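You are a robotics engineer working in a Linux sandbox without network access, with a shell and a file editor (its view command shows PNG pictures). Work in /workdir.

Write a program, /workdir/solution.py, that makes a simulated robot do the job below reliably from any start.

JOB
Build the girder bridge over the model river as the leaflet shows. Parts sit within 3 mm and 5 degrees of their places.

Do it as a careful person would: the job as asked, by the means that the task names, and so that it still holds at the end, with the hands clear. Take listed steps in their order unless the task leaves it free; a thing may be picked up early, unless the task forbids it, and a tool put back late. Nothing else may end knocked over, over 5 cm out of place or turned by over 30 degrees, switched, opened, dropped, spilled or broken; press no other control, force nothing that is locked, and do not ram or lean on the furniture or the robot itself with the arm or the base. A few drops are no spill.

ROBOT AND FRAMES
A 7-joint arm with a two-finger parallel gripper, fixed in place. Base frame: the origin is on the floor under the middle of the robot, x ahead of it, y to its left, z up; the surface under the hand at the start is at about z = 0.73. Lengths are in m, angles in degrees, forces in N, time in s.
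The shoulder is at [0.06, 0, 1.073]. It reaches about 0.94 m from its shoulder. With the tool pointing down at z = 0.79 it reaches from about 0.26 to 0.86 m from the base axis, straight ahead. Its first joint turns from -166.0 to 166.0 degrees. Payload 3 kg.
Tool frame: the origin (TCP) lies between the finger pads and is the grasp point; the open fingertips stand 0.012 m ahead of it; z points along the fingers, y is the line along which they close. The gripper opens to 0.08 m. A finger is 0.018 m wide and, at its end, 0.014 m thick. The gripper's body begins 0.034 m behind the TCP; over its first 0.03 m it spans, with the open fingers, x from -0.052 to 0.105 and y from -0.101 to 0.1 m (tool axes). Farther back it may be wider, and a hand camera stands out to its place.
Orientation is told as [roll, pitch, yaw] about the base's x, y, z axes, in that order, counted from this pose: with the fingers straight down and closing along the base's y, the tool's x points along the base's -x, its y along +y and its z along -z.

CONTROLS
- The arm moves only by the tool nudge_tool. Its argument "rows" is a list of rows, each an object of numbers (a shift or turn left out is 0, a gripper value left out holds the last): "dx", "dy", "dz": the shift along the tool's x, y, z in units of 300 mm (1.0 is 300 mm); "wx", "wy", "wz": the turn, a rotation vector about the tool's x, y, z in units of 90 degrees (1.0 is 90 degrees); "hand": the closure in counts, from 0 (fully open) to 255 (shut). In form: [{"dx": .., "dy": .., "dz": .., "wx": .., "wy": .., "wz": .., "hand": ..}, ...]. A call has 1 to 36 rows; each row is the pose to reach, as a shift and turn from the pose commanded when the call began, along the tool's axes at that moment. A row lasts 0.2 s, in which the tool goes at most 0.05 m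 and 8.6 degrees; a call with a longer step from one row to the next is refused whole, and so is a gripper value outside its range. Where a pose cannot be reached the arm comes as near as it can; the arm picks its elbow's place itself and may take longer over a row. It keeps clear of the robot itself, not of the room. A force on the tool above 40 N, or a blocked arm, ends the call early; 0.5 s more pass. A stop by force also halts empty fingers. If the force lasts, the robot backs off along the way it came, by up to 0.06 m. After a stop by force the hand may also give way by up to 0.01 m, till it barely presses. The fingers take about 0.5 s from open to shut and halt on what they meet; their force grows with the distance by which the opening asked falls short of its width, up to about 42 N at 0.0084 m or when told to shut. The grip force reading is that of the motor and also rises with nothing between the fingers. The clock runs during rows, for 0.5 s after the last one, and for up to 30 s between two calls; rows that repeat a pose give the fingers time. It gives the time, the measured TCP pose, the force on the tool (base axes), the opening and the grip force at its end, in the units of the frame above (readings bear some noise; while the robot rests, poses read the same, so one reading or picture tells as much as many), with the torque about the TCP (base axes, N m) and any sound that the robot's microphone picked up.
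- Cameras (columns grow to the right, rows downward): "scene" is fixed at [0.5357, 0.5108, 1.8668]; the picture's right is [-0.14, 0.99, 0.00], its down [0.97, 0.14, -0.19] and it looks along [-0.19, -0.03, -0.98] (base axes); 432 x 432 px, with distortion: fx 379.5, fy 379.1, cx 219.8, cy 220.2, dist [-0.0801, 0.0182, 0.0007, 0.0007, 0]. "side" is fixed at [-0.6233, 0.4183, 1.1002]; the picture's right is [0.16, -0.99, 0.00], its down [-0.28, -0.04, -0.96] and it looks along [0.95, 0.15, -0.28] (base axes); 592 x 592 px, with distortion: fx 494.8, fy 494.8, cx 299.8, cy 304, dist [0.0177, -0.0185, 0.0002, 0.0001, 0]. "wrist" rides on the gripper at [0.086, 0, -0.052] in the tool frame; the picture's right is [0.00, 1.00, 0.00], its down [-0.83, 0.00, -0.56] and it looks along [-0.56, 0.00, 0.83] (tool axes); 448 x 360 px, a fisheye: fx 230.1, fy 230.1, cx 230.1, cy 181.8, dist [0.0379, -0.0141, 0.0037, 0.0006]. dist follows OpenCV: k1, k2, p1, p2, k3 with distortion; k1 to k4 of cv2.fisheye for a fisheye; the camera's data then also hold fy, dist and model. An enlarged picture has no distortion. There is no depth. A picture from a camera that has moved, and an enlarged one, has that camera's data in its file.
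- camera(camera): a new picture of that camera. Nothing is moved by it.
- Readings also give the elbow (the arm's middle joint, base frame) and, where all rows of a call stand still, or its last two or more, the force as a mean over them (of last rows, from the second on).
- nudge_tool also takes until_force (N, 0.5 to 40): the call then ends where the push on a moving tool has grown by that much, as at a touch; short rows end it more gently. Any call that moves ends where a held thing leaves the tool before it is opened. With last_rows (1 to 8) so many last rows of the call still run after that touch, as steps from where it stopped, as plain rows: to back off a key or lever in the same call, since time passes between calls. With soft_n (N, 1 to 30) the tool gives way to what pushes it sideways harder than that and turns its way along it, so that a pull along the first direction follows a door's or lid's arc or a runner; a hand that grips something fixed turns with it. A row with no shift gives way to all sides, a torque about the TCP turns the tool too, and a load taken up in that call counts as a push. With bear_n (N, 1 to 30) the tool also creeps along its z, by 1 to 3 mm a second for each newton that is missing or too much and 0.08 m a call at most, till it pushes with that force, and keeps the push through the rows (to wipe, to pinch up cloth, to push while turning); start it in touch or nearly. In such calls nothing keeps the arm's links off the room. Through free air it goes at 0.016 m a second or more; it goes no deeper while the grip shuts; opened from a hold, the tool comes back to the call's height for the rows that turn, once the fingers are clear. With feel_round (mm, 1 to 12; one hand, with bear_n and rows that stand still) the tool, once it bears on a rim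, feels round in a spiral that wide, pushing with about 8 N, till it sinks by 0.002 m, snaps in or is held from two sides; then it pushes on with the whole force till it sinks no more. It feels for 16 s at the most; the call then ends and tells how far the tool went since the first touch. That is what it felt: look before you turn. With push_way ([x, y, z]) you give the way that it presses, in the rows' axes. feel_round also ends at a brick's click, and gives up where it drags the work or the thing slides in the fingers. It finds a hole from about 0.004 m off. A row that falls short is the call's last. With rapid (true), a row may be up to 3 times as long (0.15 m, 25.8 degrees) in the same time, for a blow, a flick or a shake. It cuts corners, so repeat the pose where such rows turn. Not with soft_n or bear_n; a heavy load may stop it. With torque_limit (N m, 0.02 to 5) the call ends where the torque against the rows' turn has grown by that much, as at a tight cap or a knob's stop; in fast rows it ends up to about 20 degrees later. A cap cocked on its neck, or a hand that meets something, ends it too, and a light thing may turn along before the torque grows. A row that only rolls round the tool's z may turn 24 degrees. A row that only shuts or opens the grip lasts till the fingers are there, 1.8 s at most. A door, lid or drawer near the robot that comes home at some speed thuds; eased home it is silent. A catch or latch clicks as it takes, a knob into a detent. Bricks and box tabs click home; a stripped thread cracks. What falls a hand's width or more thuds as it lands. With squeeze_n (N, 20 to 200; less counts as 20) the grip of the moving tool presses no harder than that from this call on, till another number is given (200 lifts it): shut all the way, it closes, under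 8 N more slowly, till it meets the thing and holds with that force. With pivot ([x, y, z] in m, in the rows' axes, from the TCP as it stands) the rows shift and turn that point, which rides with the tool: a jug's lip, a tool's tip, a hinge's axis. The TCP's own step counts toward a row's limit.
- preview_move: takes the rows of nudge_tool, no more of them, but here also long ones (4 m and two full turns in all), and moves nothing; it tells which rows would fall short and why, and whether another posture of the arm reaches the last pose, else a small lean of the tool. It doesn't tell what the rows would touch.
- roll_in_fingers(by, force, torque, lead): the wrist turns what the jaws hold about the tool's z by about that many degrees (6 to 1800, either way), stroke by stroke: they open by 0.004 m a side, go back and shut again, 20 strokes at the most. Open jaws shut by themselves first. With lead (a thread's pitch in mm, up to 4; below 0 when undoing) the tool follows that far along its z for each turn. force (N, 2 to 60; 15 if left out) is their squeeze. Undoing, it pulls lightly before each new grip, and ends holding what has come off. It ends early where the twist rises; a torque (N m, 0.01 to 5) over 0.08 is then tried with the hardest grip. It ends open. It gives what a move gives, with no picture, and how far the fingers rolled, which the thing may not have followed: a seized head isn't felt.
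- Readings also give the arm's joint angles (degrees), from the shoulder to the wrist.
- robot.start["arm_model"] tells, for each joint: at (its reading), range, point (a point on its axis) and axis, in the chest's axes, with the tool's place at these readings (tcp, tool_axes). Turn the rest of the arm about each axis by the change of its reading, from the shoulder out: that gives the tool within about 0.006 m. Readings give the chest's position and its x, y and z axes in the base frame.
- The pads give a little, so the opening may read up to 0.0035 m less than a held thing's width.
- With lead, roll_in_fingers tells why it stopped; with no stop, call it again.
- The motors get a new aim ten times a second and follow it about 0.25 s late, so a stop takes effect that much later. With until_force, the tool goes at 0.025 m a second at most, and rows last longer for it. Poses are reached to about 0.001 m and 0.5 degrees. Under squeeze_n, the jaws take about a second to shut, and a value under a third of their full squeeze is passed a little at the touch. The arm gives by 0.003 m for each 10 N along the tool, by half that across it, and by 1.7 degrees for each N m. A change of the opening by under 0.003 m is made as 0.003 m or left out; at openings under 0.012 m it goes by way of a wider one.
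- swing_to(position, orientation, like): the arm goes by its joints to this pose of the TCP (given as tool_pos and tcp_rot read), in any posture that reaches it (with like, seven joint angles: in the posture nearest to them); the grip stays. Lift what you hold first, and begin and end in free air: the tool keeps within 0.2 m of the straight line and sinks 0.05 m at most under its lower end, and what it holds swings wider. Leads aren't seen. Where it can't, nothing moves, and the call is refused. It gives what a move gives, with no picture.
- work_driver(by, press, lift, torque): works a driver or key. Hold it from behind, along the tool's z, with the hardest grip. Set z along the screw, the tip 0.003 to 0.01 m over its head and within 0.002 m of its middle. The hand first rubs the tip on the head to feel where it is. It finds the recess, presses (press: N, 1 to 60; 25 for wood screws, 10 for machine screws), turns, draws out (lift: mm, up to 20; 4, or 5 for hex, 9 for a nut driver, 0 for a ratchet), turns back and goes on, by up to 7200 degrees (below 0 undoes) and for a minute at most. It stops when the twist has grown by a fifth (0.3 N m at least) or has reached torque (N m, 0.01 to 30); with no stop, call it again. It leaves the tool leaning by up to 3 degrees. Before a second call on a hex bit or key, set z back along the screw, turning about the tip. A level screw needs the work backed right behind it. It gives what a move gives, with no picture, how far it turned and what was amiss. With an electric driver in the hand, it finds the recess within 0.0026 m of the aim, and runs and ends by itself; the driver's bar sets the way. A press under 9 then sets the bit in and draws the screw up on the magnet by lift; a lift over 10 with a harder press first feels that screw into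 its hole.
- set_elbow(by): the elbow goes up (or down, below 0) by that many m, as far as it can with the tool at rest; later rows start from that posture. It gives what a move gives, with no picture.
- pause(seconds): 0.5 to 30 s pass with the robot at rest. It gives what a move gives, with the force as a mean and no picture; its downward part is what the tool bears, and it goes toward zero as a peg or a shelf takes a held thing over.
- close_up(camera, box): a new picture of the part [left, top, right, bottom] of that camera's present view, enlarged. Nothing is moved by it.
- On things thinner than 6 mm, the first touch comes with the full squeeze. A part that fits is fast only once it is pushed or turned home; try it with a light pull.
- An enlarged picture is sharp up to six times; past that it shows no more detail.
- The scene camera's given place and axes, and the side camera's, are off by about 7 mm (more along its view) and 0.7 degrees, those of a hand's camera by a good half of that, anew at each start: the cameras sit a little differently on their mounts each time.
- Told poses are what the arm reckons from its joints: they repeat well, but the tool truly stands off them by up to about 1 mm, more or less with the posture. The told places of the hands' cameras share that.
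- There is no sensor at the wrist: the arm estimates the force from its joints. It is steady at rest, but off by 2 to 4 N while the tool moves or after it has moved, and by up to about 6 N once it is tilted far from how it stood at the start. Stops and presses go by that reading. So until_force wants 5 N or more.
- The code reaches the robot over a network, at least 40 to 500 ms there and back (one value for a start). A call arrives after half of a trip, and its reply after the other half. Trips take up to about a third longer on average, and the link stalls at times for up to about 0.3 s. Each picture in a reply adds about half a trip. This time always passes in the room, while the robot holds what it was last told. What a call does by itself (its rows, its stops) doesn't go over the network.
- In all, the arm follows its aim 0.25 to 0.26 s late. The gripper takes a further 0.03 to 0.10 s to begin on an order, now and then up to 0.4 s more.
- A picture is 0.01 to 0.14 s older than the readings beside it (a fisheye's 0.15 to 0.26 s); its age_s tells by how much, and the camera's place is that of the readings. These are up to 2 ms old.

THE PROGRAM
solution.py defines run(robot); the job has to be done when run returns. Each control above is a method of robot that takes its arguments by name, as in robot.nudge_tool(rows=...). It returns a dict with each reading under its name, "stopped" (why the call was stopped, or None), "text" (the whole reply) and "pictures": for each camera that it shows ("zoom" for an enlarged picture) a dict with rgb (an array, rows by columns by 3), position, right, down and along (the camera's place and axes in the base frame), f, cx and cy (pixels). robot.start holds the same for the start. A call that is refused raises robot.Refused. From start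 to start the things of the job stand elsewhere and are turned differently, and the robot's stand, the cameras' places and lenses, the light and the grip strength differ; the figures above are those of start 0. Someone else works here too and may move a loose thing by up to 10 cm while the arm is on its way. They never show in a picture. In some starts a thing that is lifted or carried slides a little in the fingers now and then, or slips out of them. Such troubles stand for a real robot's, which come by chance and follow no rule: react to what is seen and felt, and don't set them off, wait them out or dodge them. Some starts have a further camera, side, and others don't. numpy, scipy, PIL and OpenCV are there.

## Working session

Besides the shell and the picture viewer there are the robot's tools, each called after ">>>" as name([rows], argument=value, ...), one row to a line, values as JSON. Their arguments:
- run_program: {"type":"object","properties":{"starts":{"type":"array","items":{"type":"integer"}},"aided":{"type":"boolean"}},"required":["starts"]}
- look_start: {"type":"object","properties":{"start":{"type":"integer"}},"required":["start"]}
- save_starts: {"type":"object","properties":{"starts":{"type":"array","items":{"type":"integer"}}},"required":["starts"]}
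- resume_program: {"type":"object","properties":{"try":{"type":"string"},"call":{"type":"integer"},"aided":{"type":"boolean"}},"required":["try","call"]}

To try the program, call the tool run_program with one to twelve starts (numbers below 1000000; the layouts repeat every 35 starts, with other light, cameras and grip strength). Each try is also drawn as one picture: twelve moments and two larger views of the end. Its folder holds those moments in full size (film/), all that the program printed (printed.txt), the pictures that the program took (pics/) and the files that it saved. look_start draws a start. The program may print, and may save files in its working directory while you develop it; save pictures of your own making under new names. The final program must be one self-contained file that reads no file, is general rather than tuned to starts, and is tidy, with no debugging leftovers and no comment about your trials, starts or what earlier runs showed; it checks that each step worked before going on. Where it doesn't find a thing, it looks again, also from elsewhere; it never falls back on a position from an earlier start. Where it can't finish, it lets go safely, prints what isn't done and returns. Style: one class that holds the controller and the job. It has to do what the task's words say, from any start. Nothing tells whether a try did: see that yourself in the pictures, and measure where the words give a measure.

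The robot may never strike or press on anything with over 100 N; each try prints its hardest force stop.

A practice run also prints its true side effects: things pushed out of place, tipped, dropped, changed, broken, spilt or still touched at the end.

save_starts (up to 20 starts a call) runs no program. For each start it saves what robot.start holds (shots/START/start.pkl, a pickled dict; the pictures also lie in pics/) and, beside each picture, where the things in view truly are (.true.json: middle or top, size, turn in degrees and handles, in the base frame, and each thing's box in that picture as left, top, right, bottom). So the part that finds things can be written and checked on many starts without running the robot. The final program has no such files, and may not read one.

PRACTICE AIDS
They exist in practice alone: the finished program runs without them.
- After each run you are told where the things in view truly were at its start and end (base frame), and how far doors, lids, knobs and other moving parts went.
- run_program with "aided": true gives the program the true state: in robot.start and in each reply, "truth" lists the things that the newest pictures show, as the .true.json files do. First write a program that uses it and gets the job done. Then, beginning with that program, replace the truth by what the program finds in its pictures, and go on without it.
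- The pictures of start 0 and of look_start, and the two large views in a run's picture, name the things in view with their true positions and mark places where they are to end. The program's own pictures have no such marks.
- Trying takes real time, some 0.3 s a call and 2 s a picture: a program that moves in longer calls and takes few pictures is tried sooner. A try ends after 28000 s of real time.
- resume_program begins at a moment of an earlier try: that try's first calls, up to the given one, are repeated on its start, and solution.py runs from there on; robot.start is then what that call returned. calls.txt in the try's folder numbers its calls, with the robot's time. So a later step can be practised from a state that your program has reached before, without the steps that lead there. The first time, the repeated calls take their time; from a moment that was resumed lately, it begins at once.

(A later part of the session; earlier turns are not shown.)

```bash
cd /workdir && for r in 352 363 366; do echo == $r; tail -5 runs/029_start$r/log.txt | cut -c1-200; cat runs/029_start$r/printed.txt | tail -5; done; sed -n 1,52p runs/029_start351/log.txt | cut -c1-170 | grep -v " pic "; sed -n 186,208p runs/029_start351/log.txt | cut -c1-250
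```

```text
== 352
[   88]   #25 nudge 2 [] t=42.5 [617.1 206.8 1051.3] [-0.4, -0.9, 20.5] e [0.5 -0.6 0.2 0.2 -0.1 0.1] F [2 0 1] w 80.1 q [9 -9 111 1 60 -1] 
[   89]   #26 pic 9 creep [-0.6 -0.9 -0.4 0 0.1 -0.1]
[   95]   #28 nudge 13 [] t=46.3 [722.9 191.3 1049.4] [-0.3, 21.3, -39.5] e [-0.3 -0.7 0.8 0.3 0.1 0] F [0 -2 0] w 80.1 q [39 -16 65 25 93 45] 
[   97]   #29 pic 10 creep [-0.3 0.4 -0.2 0 0.1 0]
[  101]   #30 pic 11 creep [0.1 0 -0.1 0 0 0]
== 363
[   77]   #22 nudge 1 [] t=36.7 [491.8 -243.6 1050.4] [0.0, -1.2, -29.7] e [-0.3 0.6 -0.5 -0.1 -0.2 0] F [0 -1 1] w 80.0 q [-8 -19 131 -3 56 3] 
[   78]   #23 pic 8 creep [-0.2 -0.6 0.1 0.1 -0.1 0]
[   84]   #25 nudge 8 [] t=39.7 [599.4 -305.6 1049.9] [0.0, 21.3, -29.6] e [-0.2 0.1 -0.1 -0.2 0 0.1] F [1 -1 0] w 80.0 q [30 -19 79 8 94 -5] 
[   85]   #26 pic 9 creep [-0.1 0.3 -0.3 0 0 0]
[   88]   #27 pic 10 creep [0.1 -0.1 0 0 0 0]
== 366
[   96]   #26 nudge 3 [] t=45.7 [440.3 -250.2 1050.4] [0.1, -1.1, -33.4] e [-1.2 -0.2 -0.4 0 0.2 0.1] F [0 -1 0] w 79.9 q [-15 -3 139 -1 55 1] 
[   98]   #27 pic 9 creep [-0.1 0.4 0 0.1 0 0]
[  103]   #29 nudge 8 [] t=49.2 [544.6 -317.3 1051.5] [-0.3, 20.9, -33.2] e [-0.9 1 -0.9 0.3 0.1 0] F [0 -1 -1] w 79.9 q [20 -4 92 1 89 -1] 
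[  104]   #30 pic 10 creep [0.2 -0.2 0.1 0 0 0.1]
[  108]   #31 pic 11 creep [0.1 -0.1 -0.1 0 0 0]
[   11]   #2 nudge 11 [] t=4.6 [357.5 297.9 1073.5] [0.1, 8.2, 45.2] e [-0.2 -0.1 -0.4 -0.1 0.2 -0.2] F [0 1 -1] w 79.9 q [-17 -3 135 -1 70 1] 
[   18]   #4 nudge 9 [] t=8.0 [425 433.5 1072.5] [0.2, 7.9, 49.7] e [0.1 -0.1 0.5 -0.3 0.1 0.1] F [0 2 -1] w 79.9 q [8 0 107 0 73 0] 
[   28]   #7 nudge 11 [] t=11.8 [454.6 450 923.2] [-0.3, 5.7, 0.3] e [-0.1 0 -0.1 0.1 -0.1 -0.2] F [0 1 -1] w 79.9 q [21 -5 112 8 51 42] 
[   36]   #10 nudge 18 [] t=16.4 [435 536.1 900.1] [0.0, 30.7, 94.5] e [0.7 0.6 -0.3 0.1 -0.2 -0.2] F [-1 -1 2] w 79.9 q [46 6 73 -20 88 -28] 
[   46]   #13 nudge 17 [] t=20.8 [442 447.8 922.8] [0.2, 1.0, -175.5] e [0 0 -0.2 0 0 -0.1] F [-2 0 0] w 79.9 q [19 24 119 -12 44 -126] 
[   48]   mount [-1.2 0.3 -5 -0.2 -0.3 -0.4] [441.2 447.1 730.3][0.1 0.1 41.8] m=0.72
[   59]   #16 nudge 19 [] t=26.2 [195.4 553.6 1049.2] [-0.2, -1.0, 76.1] e [0.6 -0.6 0 0 -0.1 0.1] F [0 1 -1] w 79.9 q [5 29 116 -3 58 2] 
[   67]   #19 nudge 13 [] t=29.7 [269.2 633.3 1050.3] [-0.2, 21.1, 16.5] e [-0.2 -0.8 -0.1 0.1 0 -0.2] F [1 0 -2] w 79.9 q [33 22 76 5 86 54] 
[   81]   #23 nudge 22 [] t=35.7 [579.7 175.5 1049.7] [0.2, -1.0, 18.5] e [-0.3 0 0 -0.2 0 -0.1] F [0 3 0] w 79.9 q [1 2 121 0 57 0] 
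[   88]   #26 nudge 9 [] t=38.5 [701.2 183.9 1050.2] [-0.2, 21.1, -11.4] e [-0.1 0.1 0.4 0.1 0.1 0] F [-1 2 1] w 79.9 q [38 -4 64 11 97 23] 
[  730] == rescan 0
[  740]   #30 nudge 24 [] t=44.9 [201.4 576.9 994.8] [-0.1, -1.2, 76.0] e [0.2 0.4 -0.4 0 -0.1 0.1] F [-1 0 0] w 79.9 q [13 27 115 -8 52 5] 
[  747]   #33 nudge 9 [] t=48.6 [252.5 660.8 990] [-0.1, 21.0, 46.6] e [0.3 0.1 0.2 0.1 0 -0.1] F [-1 2 -1] w 79.9 q [46 20 62 -4 93 30] 
[  764]   ?? UNKNOWN cap [0.141, 0.592, 0.746] -46.0 0
[  764]   ?? UNKNOWN cap [0.609, 0.128, 0.746] -48.0 0
[  764] == rescan 0
[  795]   #36 nudge 23 [] t=69.8 [601.8 182.8 994] [0.1, -0.9, 18.7] e [0.4 0.1 0.6 -0.1 0.1 -0.2] F [-2 2 0] w 79.9 q [8 1 120 0 51 0] 
[  803]   #39 nudge 8 [] t=73.3 [699.8 215.7 990.3] [0.0, 20.9, 18.4] e [-0.2 0.1 0.9 -0.2 0 0.1] F [0 2 1] w 79.9 q [43 -2 64 1 94 0] 
[  819]   loose cap [608.8 127.9 738.5][-2.1 0.1 41.9] 0.27
[  819]   ?? UNKNOWN cap [0.141, 0.592, 0.746] -46.0 0
[  819]   loose girder [314.9 721.1 738][0.5 0.1 -45.5] 1.01
[  819]   loose cross beam [155 745 736.7][-2.9 7.7 113.8] 0.76
[  819]   loose girder [748.9 293.1 738][0.4 -0.2 -48.2] 1.0
[  819]   loose pier [631.6 39.9 738.8][-0.1 0.1 80.5] 0.73
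[  819]   loose cross beam [527.5 251.3 738.4][0.2 -0.1 -80.3] 0.75
[  819]   loose track [669.3 221.1 738.1][-0.2 0 132] 0.75
[  819]   loose cross beam [248.8 527.6 737.2][-0.3 -0.4 71.4] 0.72
[  819]   loose cross beam [457.8 212.8 737.2][5.1 6.7 166.3] 0.81
[  819]   loose pier [216.6 665.8 737.7][2.3 -0.6 45.7] 0.61
[  819]   loose cap [608.8 127.9 738.5][-2.1 0.1 41.9] 0.27
[  819]   loose railing [717.7 264.7 738.6][-0.2 -0.1 -48.1] 0.67
[  819]   loose railing [284.6 691.5 738.3][-0.5 0.2 -45.6] 0.73
[  819]   fixed leaflet [615.2 590.7 737.8][59.9 0.1 -45.7]
[  819]   fixed board [231.4 639.6 729.5][0 0 -45.6]
[  819]   fixed board [662.3 215.2 729.3][0 0 -48]
[  819] == complete pier 0
[ 1492]   #151 pic 46 creep [-0.4 0.9 -0.3 0.1 0.1 0]
[ 1497]   #153 nudge 8 [] t=368.2 [650.4 268.6 989.6] [0.0, 21.3, 24.3] e [-1.7 1.3 -0.6 0.2 0.2 -0.2] F [0 1 -1] w 79.9 q [37 8 75 -4 90 2] 
[ 1498]   #154 pic 47 creep [0.3 -0.3 0 -0.1 -0.1 0]
[ 1510]   ?? UNKNOWN cap [0.141, 0.592, 0.746] -46.0 0
[ 1510] == rescan 3
[ 1537]   #156 nudge 24 [] t=386.6 [9.9 497.5 992.8] [-0.3, 1.6, 95.7] e [0.9 0.4 0.2 0.2 0 -0.3] F [0 1 -1] w 79.9 q [-2 44 132 2 51 -1] 
[ 1541]   #157 nudge 5 [] t=388.4 [-76.5 529.3 994.5] [0.3, -0.7, 104.5] e [1.3 0.7 0.2 -0.1 0.3 -0.2] F [0 0 0] w 79.9 q [7 48 125 -6 50 4] 
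[ 1543]   #158 set_e 0 ['by'] t=389.7 [-76.3 529.3 994.6] [0.3, -0.7, 104.5] e [0 0 0 0 0 0] F [0 0 0] w 79.9 q [7 48 125 -6 50 4] 
[ 1545]   #159 pic 48 creep [0 -0.6 0.1 0.1 -0.1 0.1]
[ 1550]   #161 nudge 8 [] t=392.9 [-103.1 627.7 991] [-0.1, 20.8, 104.5] e [0.6 0.1 -0.6 0.1 -0.3 0.1] F [0 0 1] w 79.9 q [42 39 75 -22 92 13] 
[ 1554]   #162 set_e 0 ['by'] t=394.5 [-103.1 628 990.6] [0.0, 20.8, 104.5] e [0 0 0 0 0 0] F [0 0 -2] w 79.9 q [36 11 75 -6 89 3] 
[ 1555]   #163 pic 49 creep [0 -0.2 -0.3 0 0 -0.1]
[ 1567]   ?? UNKNOWN cap [0.141, 0.592, 0.746] -46.0 0
[ 1567] == rescan 3
[ 1594]   #165 nudge 24 [] t=412.9 [400.7 146.5 996.5] [-0.2, 5.3, 23.0] e [-2.1 0.2 -2.5 0 -0.1 0.2] F [-2 1 0] w 79.9 q [-25 -26 152 -13 56 10] 
[ 1598]   #166 nudge 11 [] t=415.9 [605.1 -49.4 993.5] [0.0, -0.9, -4.8] e [-1.9 2.9 -2.5 0 -0.1 -0.5] F [-2 1 0] w 79.9 q [6 -42 125 6 50 -4] 
[ 1600]   #167 set_e 0 ['by'] t=417.0 [605.1 -49.4 993.5] [0.0, -0.9, -4.8] e [0 0 0 0 0 0] F [-1 1 0] w 79.9 q [6 -42 125 6 50 -4] 
[ 1602]   #168 pic 50 creep [-0.2 1 0.5 0 0.1 0.1]
[ 1606]   #170 nudge 8 [] t=419.6 [653.2 -55.9 994] [-0.4, 8.9, -5.7] e [50.6 1.6 15.8 0.3 -12.1 0.4] F [-1 1 -2] w 79.9 q [22 -42 105 15 68 -10] stopped in row 6: the force on the tool passed its limit at 40 N (the 
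[ 1606] !! go stopped in row 6: the force on the tool passed its limit at 40 N (the readings are from after the stop); the commanded pose is now the measured one []
[ 1606] == recover 3
[ 1608]   #171 nudge 2 [] t=420.7 [652.4 -55.9 993.6] [-0.3, 9.1, -5.6] e [0.7 -0.1 0.5 -0.1 0.2 -0.1] F [-1 1 -1] w 79.9 q [22 -42 105 15 68 -10] 
[ 1609]   #172 nudge 1 [] t=421.7 [652.4 -55.9 993.5] [-0.3, 9.1, -5.6] e [0.7 -0.1 0.6 -0.1 0.2 -0.1] F [-1 1 -2] w 79.9 q [22 -42 105 15 68 -10] 
```

```bash
cd /workdir && free -m; cat /sys/fs/cgroup/memory.max /sys/fs/cgroup/memory.peak /sys/fs/cgroup/memory.events 2>/dev/null; for r in 352 363 366; do echo == $r; cut -c1-130 runs/029_start$r/log.txt | grep -v " pic "; ls -la --time-style=full-iso runs/029_start$r runs/029_start$r/pics | tail -8; done; for r in 351 354 355 356 358 360 362 364 367; do echo $r $(grep -m1 -n "== complete" runs/029_start$r/log.txt) $(grep -c "fixed wall" runs/029_start$r/log.txt) $(grep -c "rescan 0" runs/029_start$r/log.txt) $(tail -1 runs/029_start$r/log.txt); done
```

```text
               total        used        free      shared  buff/cache   available
Mem:            3984         377        3300          13         541        3606
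Swap:              0           0           0
== 352
[   10]   #2 nudge 9 [] t=4.6 [438.2 244 1073.2] [0.0, 7.8, 32.9] e [-0.1 0 -0.1 0 -0.2 -0.1] F [2 -1 -3] w 80.1 q [-12 -2 130 0 7
[   18]   #4 nudge 11 [] t=8.5 [475.1 434.2 1072.4] [-0.1, 8.0, 46.1] e [0 -0.5 -0.2 0.1 -0.2 0.2] F [0 -1 2] w 80.1 q [14 6 98 -2
[   29]   #7 nudge 11 [] t=12.6 [508.2 450.4 922.4] [-0.1, 6.1, -3.8] e [-0.1 -0.4 0.1 -0.1 -0.1 0.1] F [2 -3 2] w 80.1 q [27 1 10
[   39]   #10 nudge 22 [] t=18.3 [450.3 535 899.3] [0.2, 31.2, 121.1] e [-0.1 0.3 0.2 -0.2 0.1 0.3] F [0 -2 1] w 80.1 q [41 10 84 
[   48]   #13 nudge 14 [] t=22.4 [498.1 459.7 922.4] [0.2, 1.1, -178.3] e [0.2 -0.1 0.5 -0.2 0 -0.1] F [1 -1 0] w 80.1 q [28 29 10
[   50]   mount [0.7 2.8 10.4 0.1 0.3 -0.5] [496.4 458.1 730.1][0.1 0 21.6] m=0.68
[   61]   #16 nudge 19 [] t=28.4 [244.4 590.8 1050.1] [-0.4, -1.1, 72.4] e [0.3 0.2 -0.5 0.2 0.1 0] F [2 -2 -1] w 80.1 q [14 27 10
[   69]   #19 nudge 18 [] t=33.2 [204.6 660 1050.4] [0.0, 20.9, 172.5] e [0 -0.4 -0.2 0.1 0 0] F [2 -2 1] w 80.1 q [28 35 89 -38 7
[   71]   #20 set_e 0 ['by'] t=34.5 [204.3 660 1050.5] [0.0, 20.9, 172.5] e [0 0 0 0 0 0] F [2 -1 1] w 80.1 q [25 20 90 -31 70 -76
[   86]   #24 nudge 24 [] t=41.4 [615.5 209 1050.7] [0.1, -1.2, 20.5] e [0.2 -0.2 1 -0.2 0 0] F [3 -1 2] w 80.1 q [8 -9 111 2 59 -
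[   88]   #25 nudge 2 [] t=42.5 [617.1 206.8 1051.3] [-0.4, -0.9, 20.5] e [0.5 -0.6 0.2 0.2 -0.1 0.1] F [2 0 1] w 80.1 q [9 -9 111
[   95]   #28 nudge 13 [] t=46.3 [722.9 191.3 1049.4] [-0.3, 21.3, -39.5] e [-0.3 -0.7 0.8 0.3 0.1 0] F [0 -2 0] w 80.1 q [39 -16 
-rw-r--r-- 1 agent agent    197 1970-01-01 00:00:00.000000000 +0000 027_zoom.json
-rw-r--r-- 1 agent agent 322464 1970-01-01 00:00:00.000000000 +0000 027_zoom.png
-rw-r--r-- 1 agent agent    198 1970-01-01 00:00:00.000000000 +0000 032_zoom.json
-rw-r--r-- 1 agent agent 309809 1970-01-01 00:00:00.000000000 +0000 032_zoom.png
-rw-r--r-- 1 agent agent    200 1970-01-01 00:00:00.000000000 +0000 035_zoom.json
-rw-r--r-- 1 agent agent 280343 1970-01-01 00:00:00.000000000 +0000 035_zoom.png
-rw-r--r-- 1 agent agent    198 1970-01-01 00:00:00.000000000 +0000 037_zoom.json
-rw-r--r-- 1 agent agent 300390 1970-01-01 00:00:00.000000000 +0000 037_zoom.png
== 363
[   11]   #2 nudge 14 [] t=5.6 [507.9 81.3 1073.5] [0.0, 7.9, 10.1] e [0.2 -0.3 -0.3 0 -0.1 0.2] F [1 0 0] w 80.0 q [-12 -19 129 -
[   21]   #5 nudge 11 [] t=10.0 [541.3 68 922.5] [0.0, 6.1, -40.4] e [-0.1 -0.2 -0.1 -0.1 0 -0.1] F [0 -1 0] w 80.0 q [5 -19 136 9
[   30]   #8 nudge 18 [] t=15.0 [583.6 153.2 899.1] [0.4, 31.2, 54.6] e [0.1 -0.4 0.1 -0.3 0.1 0] F [0 -3 1] w 80.0 q [28 -10 106 
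[   39]   #11 nudge 17 [] t=19.8 [530.5 79.8 924] [-0.1, 1.3, 145.0] e [0.3 0.3 -0.7 0 0 -0.2] F [1 0 0] w 80.0 q [1 -3 142 -1 36 
[   41]   mount [-0.2 0 0.6 0 0.4 -0.4] [529.7 80.4 730.5][0 0 19.3] m=0.67
[   52]   #14 nudge 19 [] t=25.7 [478.5 323.8 1050.9] [0.0, -1.3, 37.7] e [-0.3 -0.7 -0.2 0.1 -0.1 0] F [0 -2 0] w 80.0 q [-3 15 1
[   59]   #17 nudge 8 [] t=28.7 [575.1 401.2 1050.3] [0.2, 21.1, 37.9] e [-0.8 -0.1 -0.2 -0.1 0 0] F [0 -2 0] w 80.0 q [37 12 67 -
[   74]   #21 nudge 24 [] t=35.7 [491.3 -245.5 1052.3] [0.0, -1.2, -29.3] e [-0.2 -0.6 -0.5 -0.1 0 -0.2] F [0 0 1] w 80.0 q [-9 -1
[   77]   #22 nudge 1 [] t=36.7 [491.8 -243.6 1050.4] [0.0, -1.2, -29.7] e [-0.3 0.6 -0.5 -0.1 -0.2 0] F [0 -1 1] w 80.0 q [-8 -19
[   84]   #25 nudge 8 [] t=39.7 [599.4 -305.6 1049.9] [0.0, 21.3, -29.6] e [-0.2 0.1 -0.1 -0.2 0 0.1] F [1 -1 0] w 80.0 q [30 -19 
-rw-r--r-- 1 agent agent    195 1970-01-01 00:00:00.000000000 +0000 024_zoom.json
-rw-r--r-- 1 agent agent 318011 1970-01-01 00:00:00.000000000 +0000 024_zoom.png
-rw-r--r-- 1 agent agent    201 1970-01-01 00:00:00.000000000 +0000 029_zoom.json
-rw-r--r-- 1 agent agent 294695 1970-01-01 00:00:00.000000000 +0000 029_zoom.png
-rw-r--r-- 1 agent agent    200 1970-01-01 00:00:00.000000000 +0000 032_zoom.json
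-rw-r--r-- 1 agent agent 301391 1970-01-01 00:00:00.000000000 +0000 032_zoom.png
-rw-r--r-- 1 agent agent    200 1970-01-01 00:00:00.000000000 +0000 033_zoom.json
-rw-r--r-- 1 agent agent 296467 1970-01-01 00:00:00.000000000 +0000 033_zoom.png
== 366
[   11]   #2 nudge 7 [] t=4.6 [476.7 -55.7 1073.6] [-0.1, 7.9, -7.5] e [0.4 -0.6 -0.4 0.1 -0.1 0] F [0 -2 -1] w 79.9 q [-18 -7 136
[   20]   #4 nudge 7 [] t=8.2 [488.7 13 1073.2] [0.3, 8.0, 1.8] e [0.8 -0.1 0.1 -0.1 0 -0.1] F [0 0 -1] w 79.9 q [-16 -3 134 0 70 
[   30]   #7 nudge 11 [] t=13.0 [521.4 -0.2 923.2] [0.0, 6.1, -48.5] e [-0.7 -0.4 -0.2 -0.1 0.2 0.1] F [1 0 -1] w 79.9 q [1 -2 141
[   41]   #10 nudge 18 [] t=18.6 [574.4 83.7 899] [-0.5, 30.9, 46.9] e [-0.3 -0.4 0 0.1 -0.1 0.2] F [0 -2 0] w 79.9 q [23 8 112 -2
[   52]   #13 nudge 17 [] t=23.9 [513.8 17.7 923] [-0.1, 1.0, 137.3] e [0.6 0.1 0.2 0.1 0.2 0.1] F [0 0 -2] w 79.9 q [-2 12 146 0 
[   55]   mount [4.4 4.3 -1.1 0.1 0.2 0.2] [513.2 18.2 730.1][0.1 0 -18.7] m=0.74
[   67]   #16 nudge 18 [] t=30.3 [419.7 374.1 1051.7] [-0.1, -1.1, 45.8] e [0.6 -0.3 -0.4 0.2 -0.1 0.3] F [-1 -1 -1] w 79.9 q [-6 
[   69]   #17 set_e 0 ['by'] t=31.4 [419.7 374.1 1051.7] [0.0, -1.1, 45.9] e [0 0 0 0 0 0] F [-1 -1 -1] w 79.9 q [-6 42 127 4 56 -
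[   76]   #20 nudge 8 [] t=34.9 [508.2 464.5 1051] [0.0, 20.8, 46.0] e [-0.4 0.5 0 0 -0.2 0] F [0 -2 -1] w 79.9 q [40 40 70 -21 99
[   77]   #21 set_e 0 ['by'] t=36.3 [508.4 464.6 1051.3] [0.0, 20.8, 46.1] e [0 0 0 0 0 0] F [-1 -2 0] w 79.9 q [38 35 70 -18 99 1
[   93]   #25 nudge 24 [] t=44.3 [444.4 -218.7 1050.1] [0.0, 0.1, -29.6] e [-0.7 0 -0.4 0.1 0.2 -0.1] F [0 0 -1] w 79.9 q [-17 -1 
[   96]   #26 nudge 3 [] t=45.7 [440.3 -250.2 1050.4] [0.1, -1.1, -33.4] e [-1.2 -0.2 -0.4 0 0.2 0.1] F [0 -1 0] w 79.9 q [-15 -3 
[  103]   #29 nudge 8 [] t=49.2 [544.6 -317.3 1051.5] [-0.3, 20.9, -33.2] e [-0.9 1 -0.9 0.3 0.1 0] F [0 -1 -1] w 79.9 q [20 -4 92
-rw-r--r-- 1 agent agent    193 1970-01-01 00:00:00.000000000 +0000 029_zoom.json
-rw-r--r-- 1 agent agent 343930 1970-01-01 00:00:00.000000000 +0000 029_zoom.png
-rw-r--r-- 1 agent agent    199 1970-01-01 00:00:00.000000000 +0000 034_zoom.json
-rw-r--r-- 1 agent agent 333100 1970-01-01 00:00:00.000000000 +0000 034_zoom.png
-rw-r--r-- 1 agent agent    195 1970-01-01 00:00:00.000000000 +0000 037_zoom.json
-rw-r--r-- 1 agent agent 343759 1970-01-01 00:00:00.000000000 +0000 037_zoom.png
-rw-r--r-- 1 agent agent    197 1970-01-01 00:00:00.000000000 +0000 039_zoom.json
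-rw-r--r-- 1 agent agent 321892 1970-01-01 00:00:00.000000000 +0000 039_zoom.png
351 52:[ 819] == complete pier 0 0 2 [ 4062] end
354 42:[ 712] == complete pier 0 1 0 [ 2093] end
355 38:[ 124] == complete pier 0 1 0 [ 2186] end
356 42:[ 732] == complete pier 0 1 0 [ 2408] end
358 42:[ 718] == complete pier 0 1 0 [ 2227] end
360 42:[ 714] == complete pier 0 1 0 [ 2247] end
362 38:[ 178] == complete pier 0 1 0 [ 2178] end
364 42:[ 190] == complete pier 0 1 0 [ 2637] end
367 40:[ 193] == complete pier 0 1 0 [ 2239] end
```

```bash
cd /workdir && wc -l src/*.py && cat src/a_head.py src/b_shapes.py
```

```text
   80 src/a_head.py
  157 src/b_shapes.py
  324 src/c_vision.py
  208 src/d_plan.py
  791 src/e_main.py
 1560 total
"""Builds the girder bridge: piers, caps, girders, cross beams, track and railings.

Every thing is known by its shape. The wrist camera finds it by fitting the shape's
edges to pictures; the same shapes keep the hand clear of what stands around.
Lengths are in mm and angles in degrees, except where the robot is spoken to.
"""
from functools import cache
from itertools import islice, product
from types import SimpleNamespace as Record

import cv2
import numpy as np
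from scipy.spatial.transform import Rotation

TABLE = 730.0
SHOULDER = np.array([60.0, 0.0, 1073.0])
X, Y, Z = np.eye(3)


# ---------------------------------------------------------------- poses

def frame(place=(0, 0, 0), axes=np.eye(3)):
    pose = np.eye(4)
    pose[:3, :3], pose[:3, 3] = axes, place
    return pose


def shift(x=0.0, y=0.0, z=0.0):
    return frame((x, y, z))


def turn(axis, degrees=1.0):
    vector = np.multiply(axis, degrees, dtype=float)
    return frame(axes=Rotation.from_rotvec(vector, degrees=True).as_matrix())


def inv(pose):
    return np.linalg.inv(pose)


def apply(pose, points):
    return points @ pose[:3, :3].T + pose[:3, 3]


def step_of(pose):
    """The shift and the rotation vector that make up a pose."""
    return np.r_[pose[:3, 3], Rotation.from_matrix(pose[:3, :3]).as_rotvec(degrees=True)]


def pose_of(step):
    return frame(step[:3]) @ turn(step[3:])


def gap(first, second):
    """The distance and the angle between two poses."""
    step = step_of(inv(first) @ second)
    return np.linalg.norm(step[:3]), np.linalg.norm(step[3:])


def heading(vector):
    return np.degrees(np.arctan2(vector[1], vector[0]))


def levelled(pose):
    """The level pose on the table with the same place and heading."""
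    return shift(*pose[:2, 3], TABLE) @ turn(Z, heading(pose[:, 0]))


def wrap(degrees):
    return (degrees + 180) % 360 - 180


def unit(vectors):
    return vectors / (np.linalg.norm(vectors, axis=-1, keepdims=True) + 1e-12)


def without(items, unwanted):
    return [item for item in items if item is not unwanted]


# ---------------------------------------------------------------- shapes

def block(x, y, z, chamfer=0.0, skin=True):
    """A box. A single number spans both sides; the chamfer is on top, or below if negative."""
    spans = [(-s, s) if np.isscalar(s) else s for s in (x, y, z)]
    low, high = np.array(spans, float).T
    return Record(low=low, high=high, chamfer=chamfer, skin=skin)


def mirrored(*blocks):
    """The blocks with their mirror images in x and y."""
    found = {}
    for b, sx, sy in product(blocks, (1, -1), (1, -1)):
        ends = np.sort([b.low * (sx, sy, 1), b.high * (sx, sy, 1)], axis=0)
        found[tuple(ends.flat)] = block(*ends.T, b.chamfer, b.skin)
    return list(found.values())


def planes_of(b):
    """Rows (n, d) such that n.p <= d inside the block."""
    up, end = (1, b.high[2]) if b.chamfer >= 0 else (-1, -b.low[2])
    rows = [np.r_[s * axis, max(s * axis @ b.low, s * axis @ b.high)]
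            for axis, s in product((X, Y, Z), (1, -1))]
    rows += [(row + (0, 0, up, end - abs(b.chamfer))) / 2 ** 0.5 for row in rows[:4]]
    return np.array(rows)


def edges_of(b):
    cut = abs(b.chamfer)
    levels = [(b.low[2], 0), (b.high[2], 0)]
    if b.chamfer > 0:
        levels[1:] = [(b.high[2] - cut, 0), (b.high[2], cut)]
    elif b.chamfer < 0:
        levels[:1] = [(b.low[2], cut), (b.low[2] + cut, 0)]
    rings = []
    for z, inset in levels:
        (x0, y0), (x1, y1) = b.low[:2] + inset, b.high[:2] - inset
        rings.append(np.array([(x0, y0, z), (x1, y0, z), (x1, y1, z), (x0, y1, z)]))
    edges = [pair for ring in rings for pair in zip(ring, np.roll(ring, 1, axis=0))]
    return edges + [pair for lower, upper in zip(rings, rings[1:]) for pair in zip(lower, upper)]


def inside(planes, points):
    return (points @ planes[..., :3].transpose(0, 2, 1) <= planes[:, None, :, 3]).all(2).any(0)


def make_solid(blocks):
    """A union of blocks, as far as it hides other things or stands in the way."""
    lows, highs = np.array([b.low for b in blocks]), np.array([b.high for b in blocks])
    low, high = lows.min(0), highs.max(0)
    return Record(lows=lows, highs=highs, low=low, high=high, middle=(low + high) / 2,
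                  vertices=np.array([list(product(*zip(b.low, b.high))) for b in blocks]),
                  planes=np.array([planes_of(b) for b in blocks]))


def edge_points(blocks, planes, spacing, holes):
    """Points on the creases of a union of blocks and on the rims of its holes, with their directions."""
    points, ways = [], []
    for start, end in (edge for b in blocks for edge in edges_of(b)):
        length = np.linalg.norm(end - start)
        count = int(np.ceil(length / spacing)) + (length < 6) if length > 3 else 0
        points += [start + (end - start) * (k + 0.5) / count for k in range(count)]
        ways += [(end - start) / length] * count
    points, first = np.unique(np.round(points, 3), axis=0, return_index=True)
    ways = np.array(ways)[first]
    across = unit(np.cross(ways, (0.3, 0.5, 0.7)))
    filled = sum(inside(planes, points + 0.2 * (np.cos(a) * across + np.sin(a) * np.cross(ways, across)))
                 for a in np.arange(24) * np.pi / 12)
    crease = (abs(filled - 12) > 1) & (filled < 23)
    points, ways = list(points[crease]), list(ways[crease])
    for (x, z, radius), side, angle in product(holes, (1, -1), np.arange(12) * np.pi / 6):
        points.append((side * x + radius * np.cos(angle), radius * np.sin(angle), z))
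        ways.append((-np.sin(angle), np.cos(angle), 0))
    return np.array(points), np.array(ways)


def skin_points(blocks, planes, spacing):
    """Points on the bare faces of the blocks that carry the thing's colour, with their normals."""
    points, normals = [], []
    for b, axis, side in product([b for b in blocks if b.skin], range(3), (0, 1)):
        counts = np.ceil((b.high - b.low) / spacing).astype(int)
        for share in product(*[[side] if k == axis else (np.arange(n) + 0.5) / n for k, n in enumerate(counts)]):
            points.append(b.low + (b.high - b.low) * share)
            normals.append(np.eye(3)[axis] * (2 * side - 1))
    points, normals = np.array(points), np.array(normals)
    bare = ~inside(planes, points + 0.2 * normals)
    return points[bare], normals[bare]


def make_shape(name, blocks, tint, spacing=3.0, holes=()):
    """A solid that can also be recognised: by its edges and by its tint."""
    shape = make_solid(blocks)
    shape.name, shape.tint = name, tint
    shape.points, shape.ways = edge_points(blocks, shape.planes, spacing, holes)
    shape.skin, shape.normals = skin_points(blocks, shape.planes, 4 * spacing)
    return shape


def with_edges(shape, index):
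    """The shape with these of its edge points only."""
    return Record(**{**vars(shape), 'points': shape.points[index], 'ways': shape.ways[index]})


def assembly(things):
    """One shape for the edges of several (shape, pose) pairs that stand square to each other."""
    whole = Record(name='bridge', middle=np.zeros(3), low=np.full(3, -200), high=np.full(3, 200))
    whole.points = np.vstack([apply(pose, shape.points) for shape, pose in things])
    whole.ways = np.vstack([shape.ways @ pose[:3, :3].T for shape, pose in things])
    whole.planes = np.vstack([shape.planes * (1, 1, 1, -1) @ inv(pose) * (1, 1, 1, -1) for shape, pose in things])
    return whole


# A tint holds the ranges of log(red / green), log(blue / green) and log(green), less those of wood.
GREEN = (-1.0, -0.25), (-1.5, 0.0), (-1.5, 1.5)
RED = (0.4, 2.0), (-0.2, 0.4), (-2.0, 0.5)
BLUE = (-0.6, -0.26), (0.36, 0.9), (-1.8, 0.2)
GREY = (-0.28, -0.11), (0.18, 0.45), (-0.6, 2.0)
CREAM = (-0.2, -0.11), (0.07, 0.21), (-0.4, 2.0)
WOOD = (-0.08, 0.15), (-0.25, 0.12), (-1.0, 1.0)
DARK = (-0.1, 0.3), (-0.1, 0.35), (-3.0, -0.6)

# Each part lies along its x, is gripped across its y and has its lowest point at z = 0.
BASE = make_shape('base', mirrored(
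    block((60, 145), 65, (0, 15)), block(60, 65, (0, 15), skin=False),
    block((63.5, 68.5), 45.5, (15, 24), 1.8, False), block((101.5, 106.5), 45.5, (15, 24), 1.8, False),
    block((63.5, 106.5), (40.5, 45.5), (15, 24), 1.8, False)), GREEN, 6)
PIER = make_shape('pier', mirrored(
    block(40, 16.1, (0.5, 45.6)), block((10.2, 15.8), 2.8, (45.6, 54.2), skin=False)), GREY)
CAP = make_shape('cap', mirrored(
    block(45, 19, (0, 10)), block((22.5, 26.5), 14, (10, 17), 1.3), block((33.5, 37.5), 14, (10, 17), 1.3)),
    CREAM, holes=[(13, 10, 3.4)])
GIRDER = make_shape('girder', mirrored(
    block(115, 3, (6, 30)), block((104.5, 114), 3, (0, 6), -2), block(25.5, 3, (30, 38), 1.4),
    block((38.5, 89.5), 3, (30, 38), 1.4), block((102.5, 115), 3, (30, 38), 1.4)), RED)
BEAM = make_shape('cross beam', mirrored(
    block(26.5, 6, (0, 5)), block(36, 6, (5, 14)), block((33.5, 36), 6, (0, 5)),
    block((29.5, 36), 6, (14, 20), 1.3), block((36, 52), 6, (0, 20))), BLUE, holes=[(45, 20, 2.8)])
TRACK = make_shape('track', mirrored(
    block(115, 29, (5, 9), skin=False), block((102.5, 111.5), 22, (0, 5), -2, False),
    block(115, (16, 18), (12, 17.5), skin=False),
    *[block((x - 4.5, x + 4.5), 27, (9, 12)) for x in range(0, 109, 18)]), DARK, 6)
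RAILING = make_shape('railing', mirrored(
    block((94.2, 97.8), 1.8, (0, 10)), block(102, 3, (10, 16)), block(102, 2.5, (34, 38)), block(22, 2.5, (16, 34)),
    block((22, 98), 1.2, (24, 26.4)), *[block((x - 2, x + 2), 2, (16, 34)) for x in (48, 74, 99.6)]), GREY)
BEVELLED_RAILING = make_shape('railing', [
    block(102, 3.1, (10.25, 16), 0.25), block(102, 2.1, (16, 34), 0.25), block(102, 2.6, (34.25, 38), 0.25)], GREY, 0.8)
RAILING_ENDS = with_edges(BEVELLED_RAILING, abs(BEVELLED_RAILING.points[:, 0]) > 101)
BOARD = make_shape('board', [
    block(125, 155, (0, 8)), block(121, (149, 155), (8, 26)),
    *[block((x - 10, x + 10), (66, 82), (8, 19)) for x in (-96, 96)],
    *[block((x - 5, x + 5), (y - 3, y + 3), (8, 22)) for x in (-85, 85) for y in (109.5, 122.5)]], WOOD, 8)
LEAFLET = make_shape('leaflet', [block(210, (0, 297), (-2, 0))], GREY, 12)
LEAFLET_LEAN = shift(z=8) @ turn(X, 60)
WALL = make_solid([block(2000, (0, 500), (0, 2000))])
TABLE_TOP = make_solid([block(2000, 2000, (-500, 0))])
```

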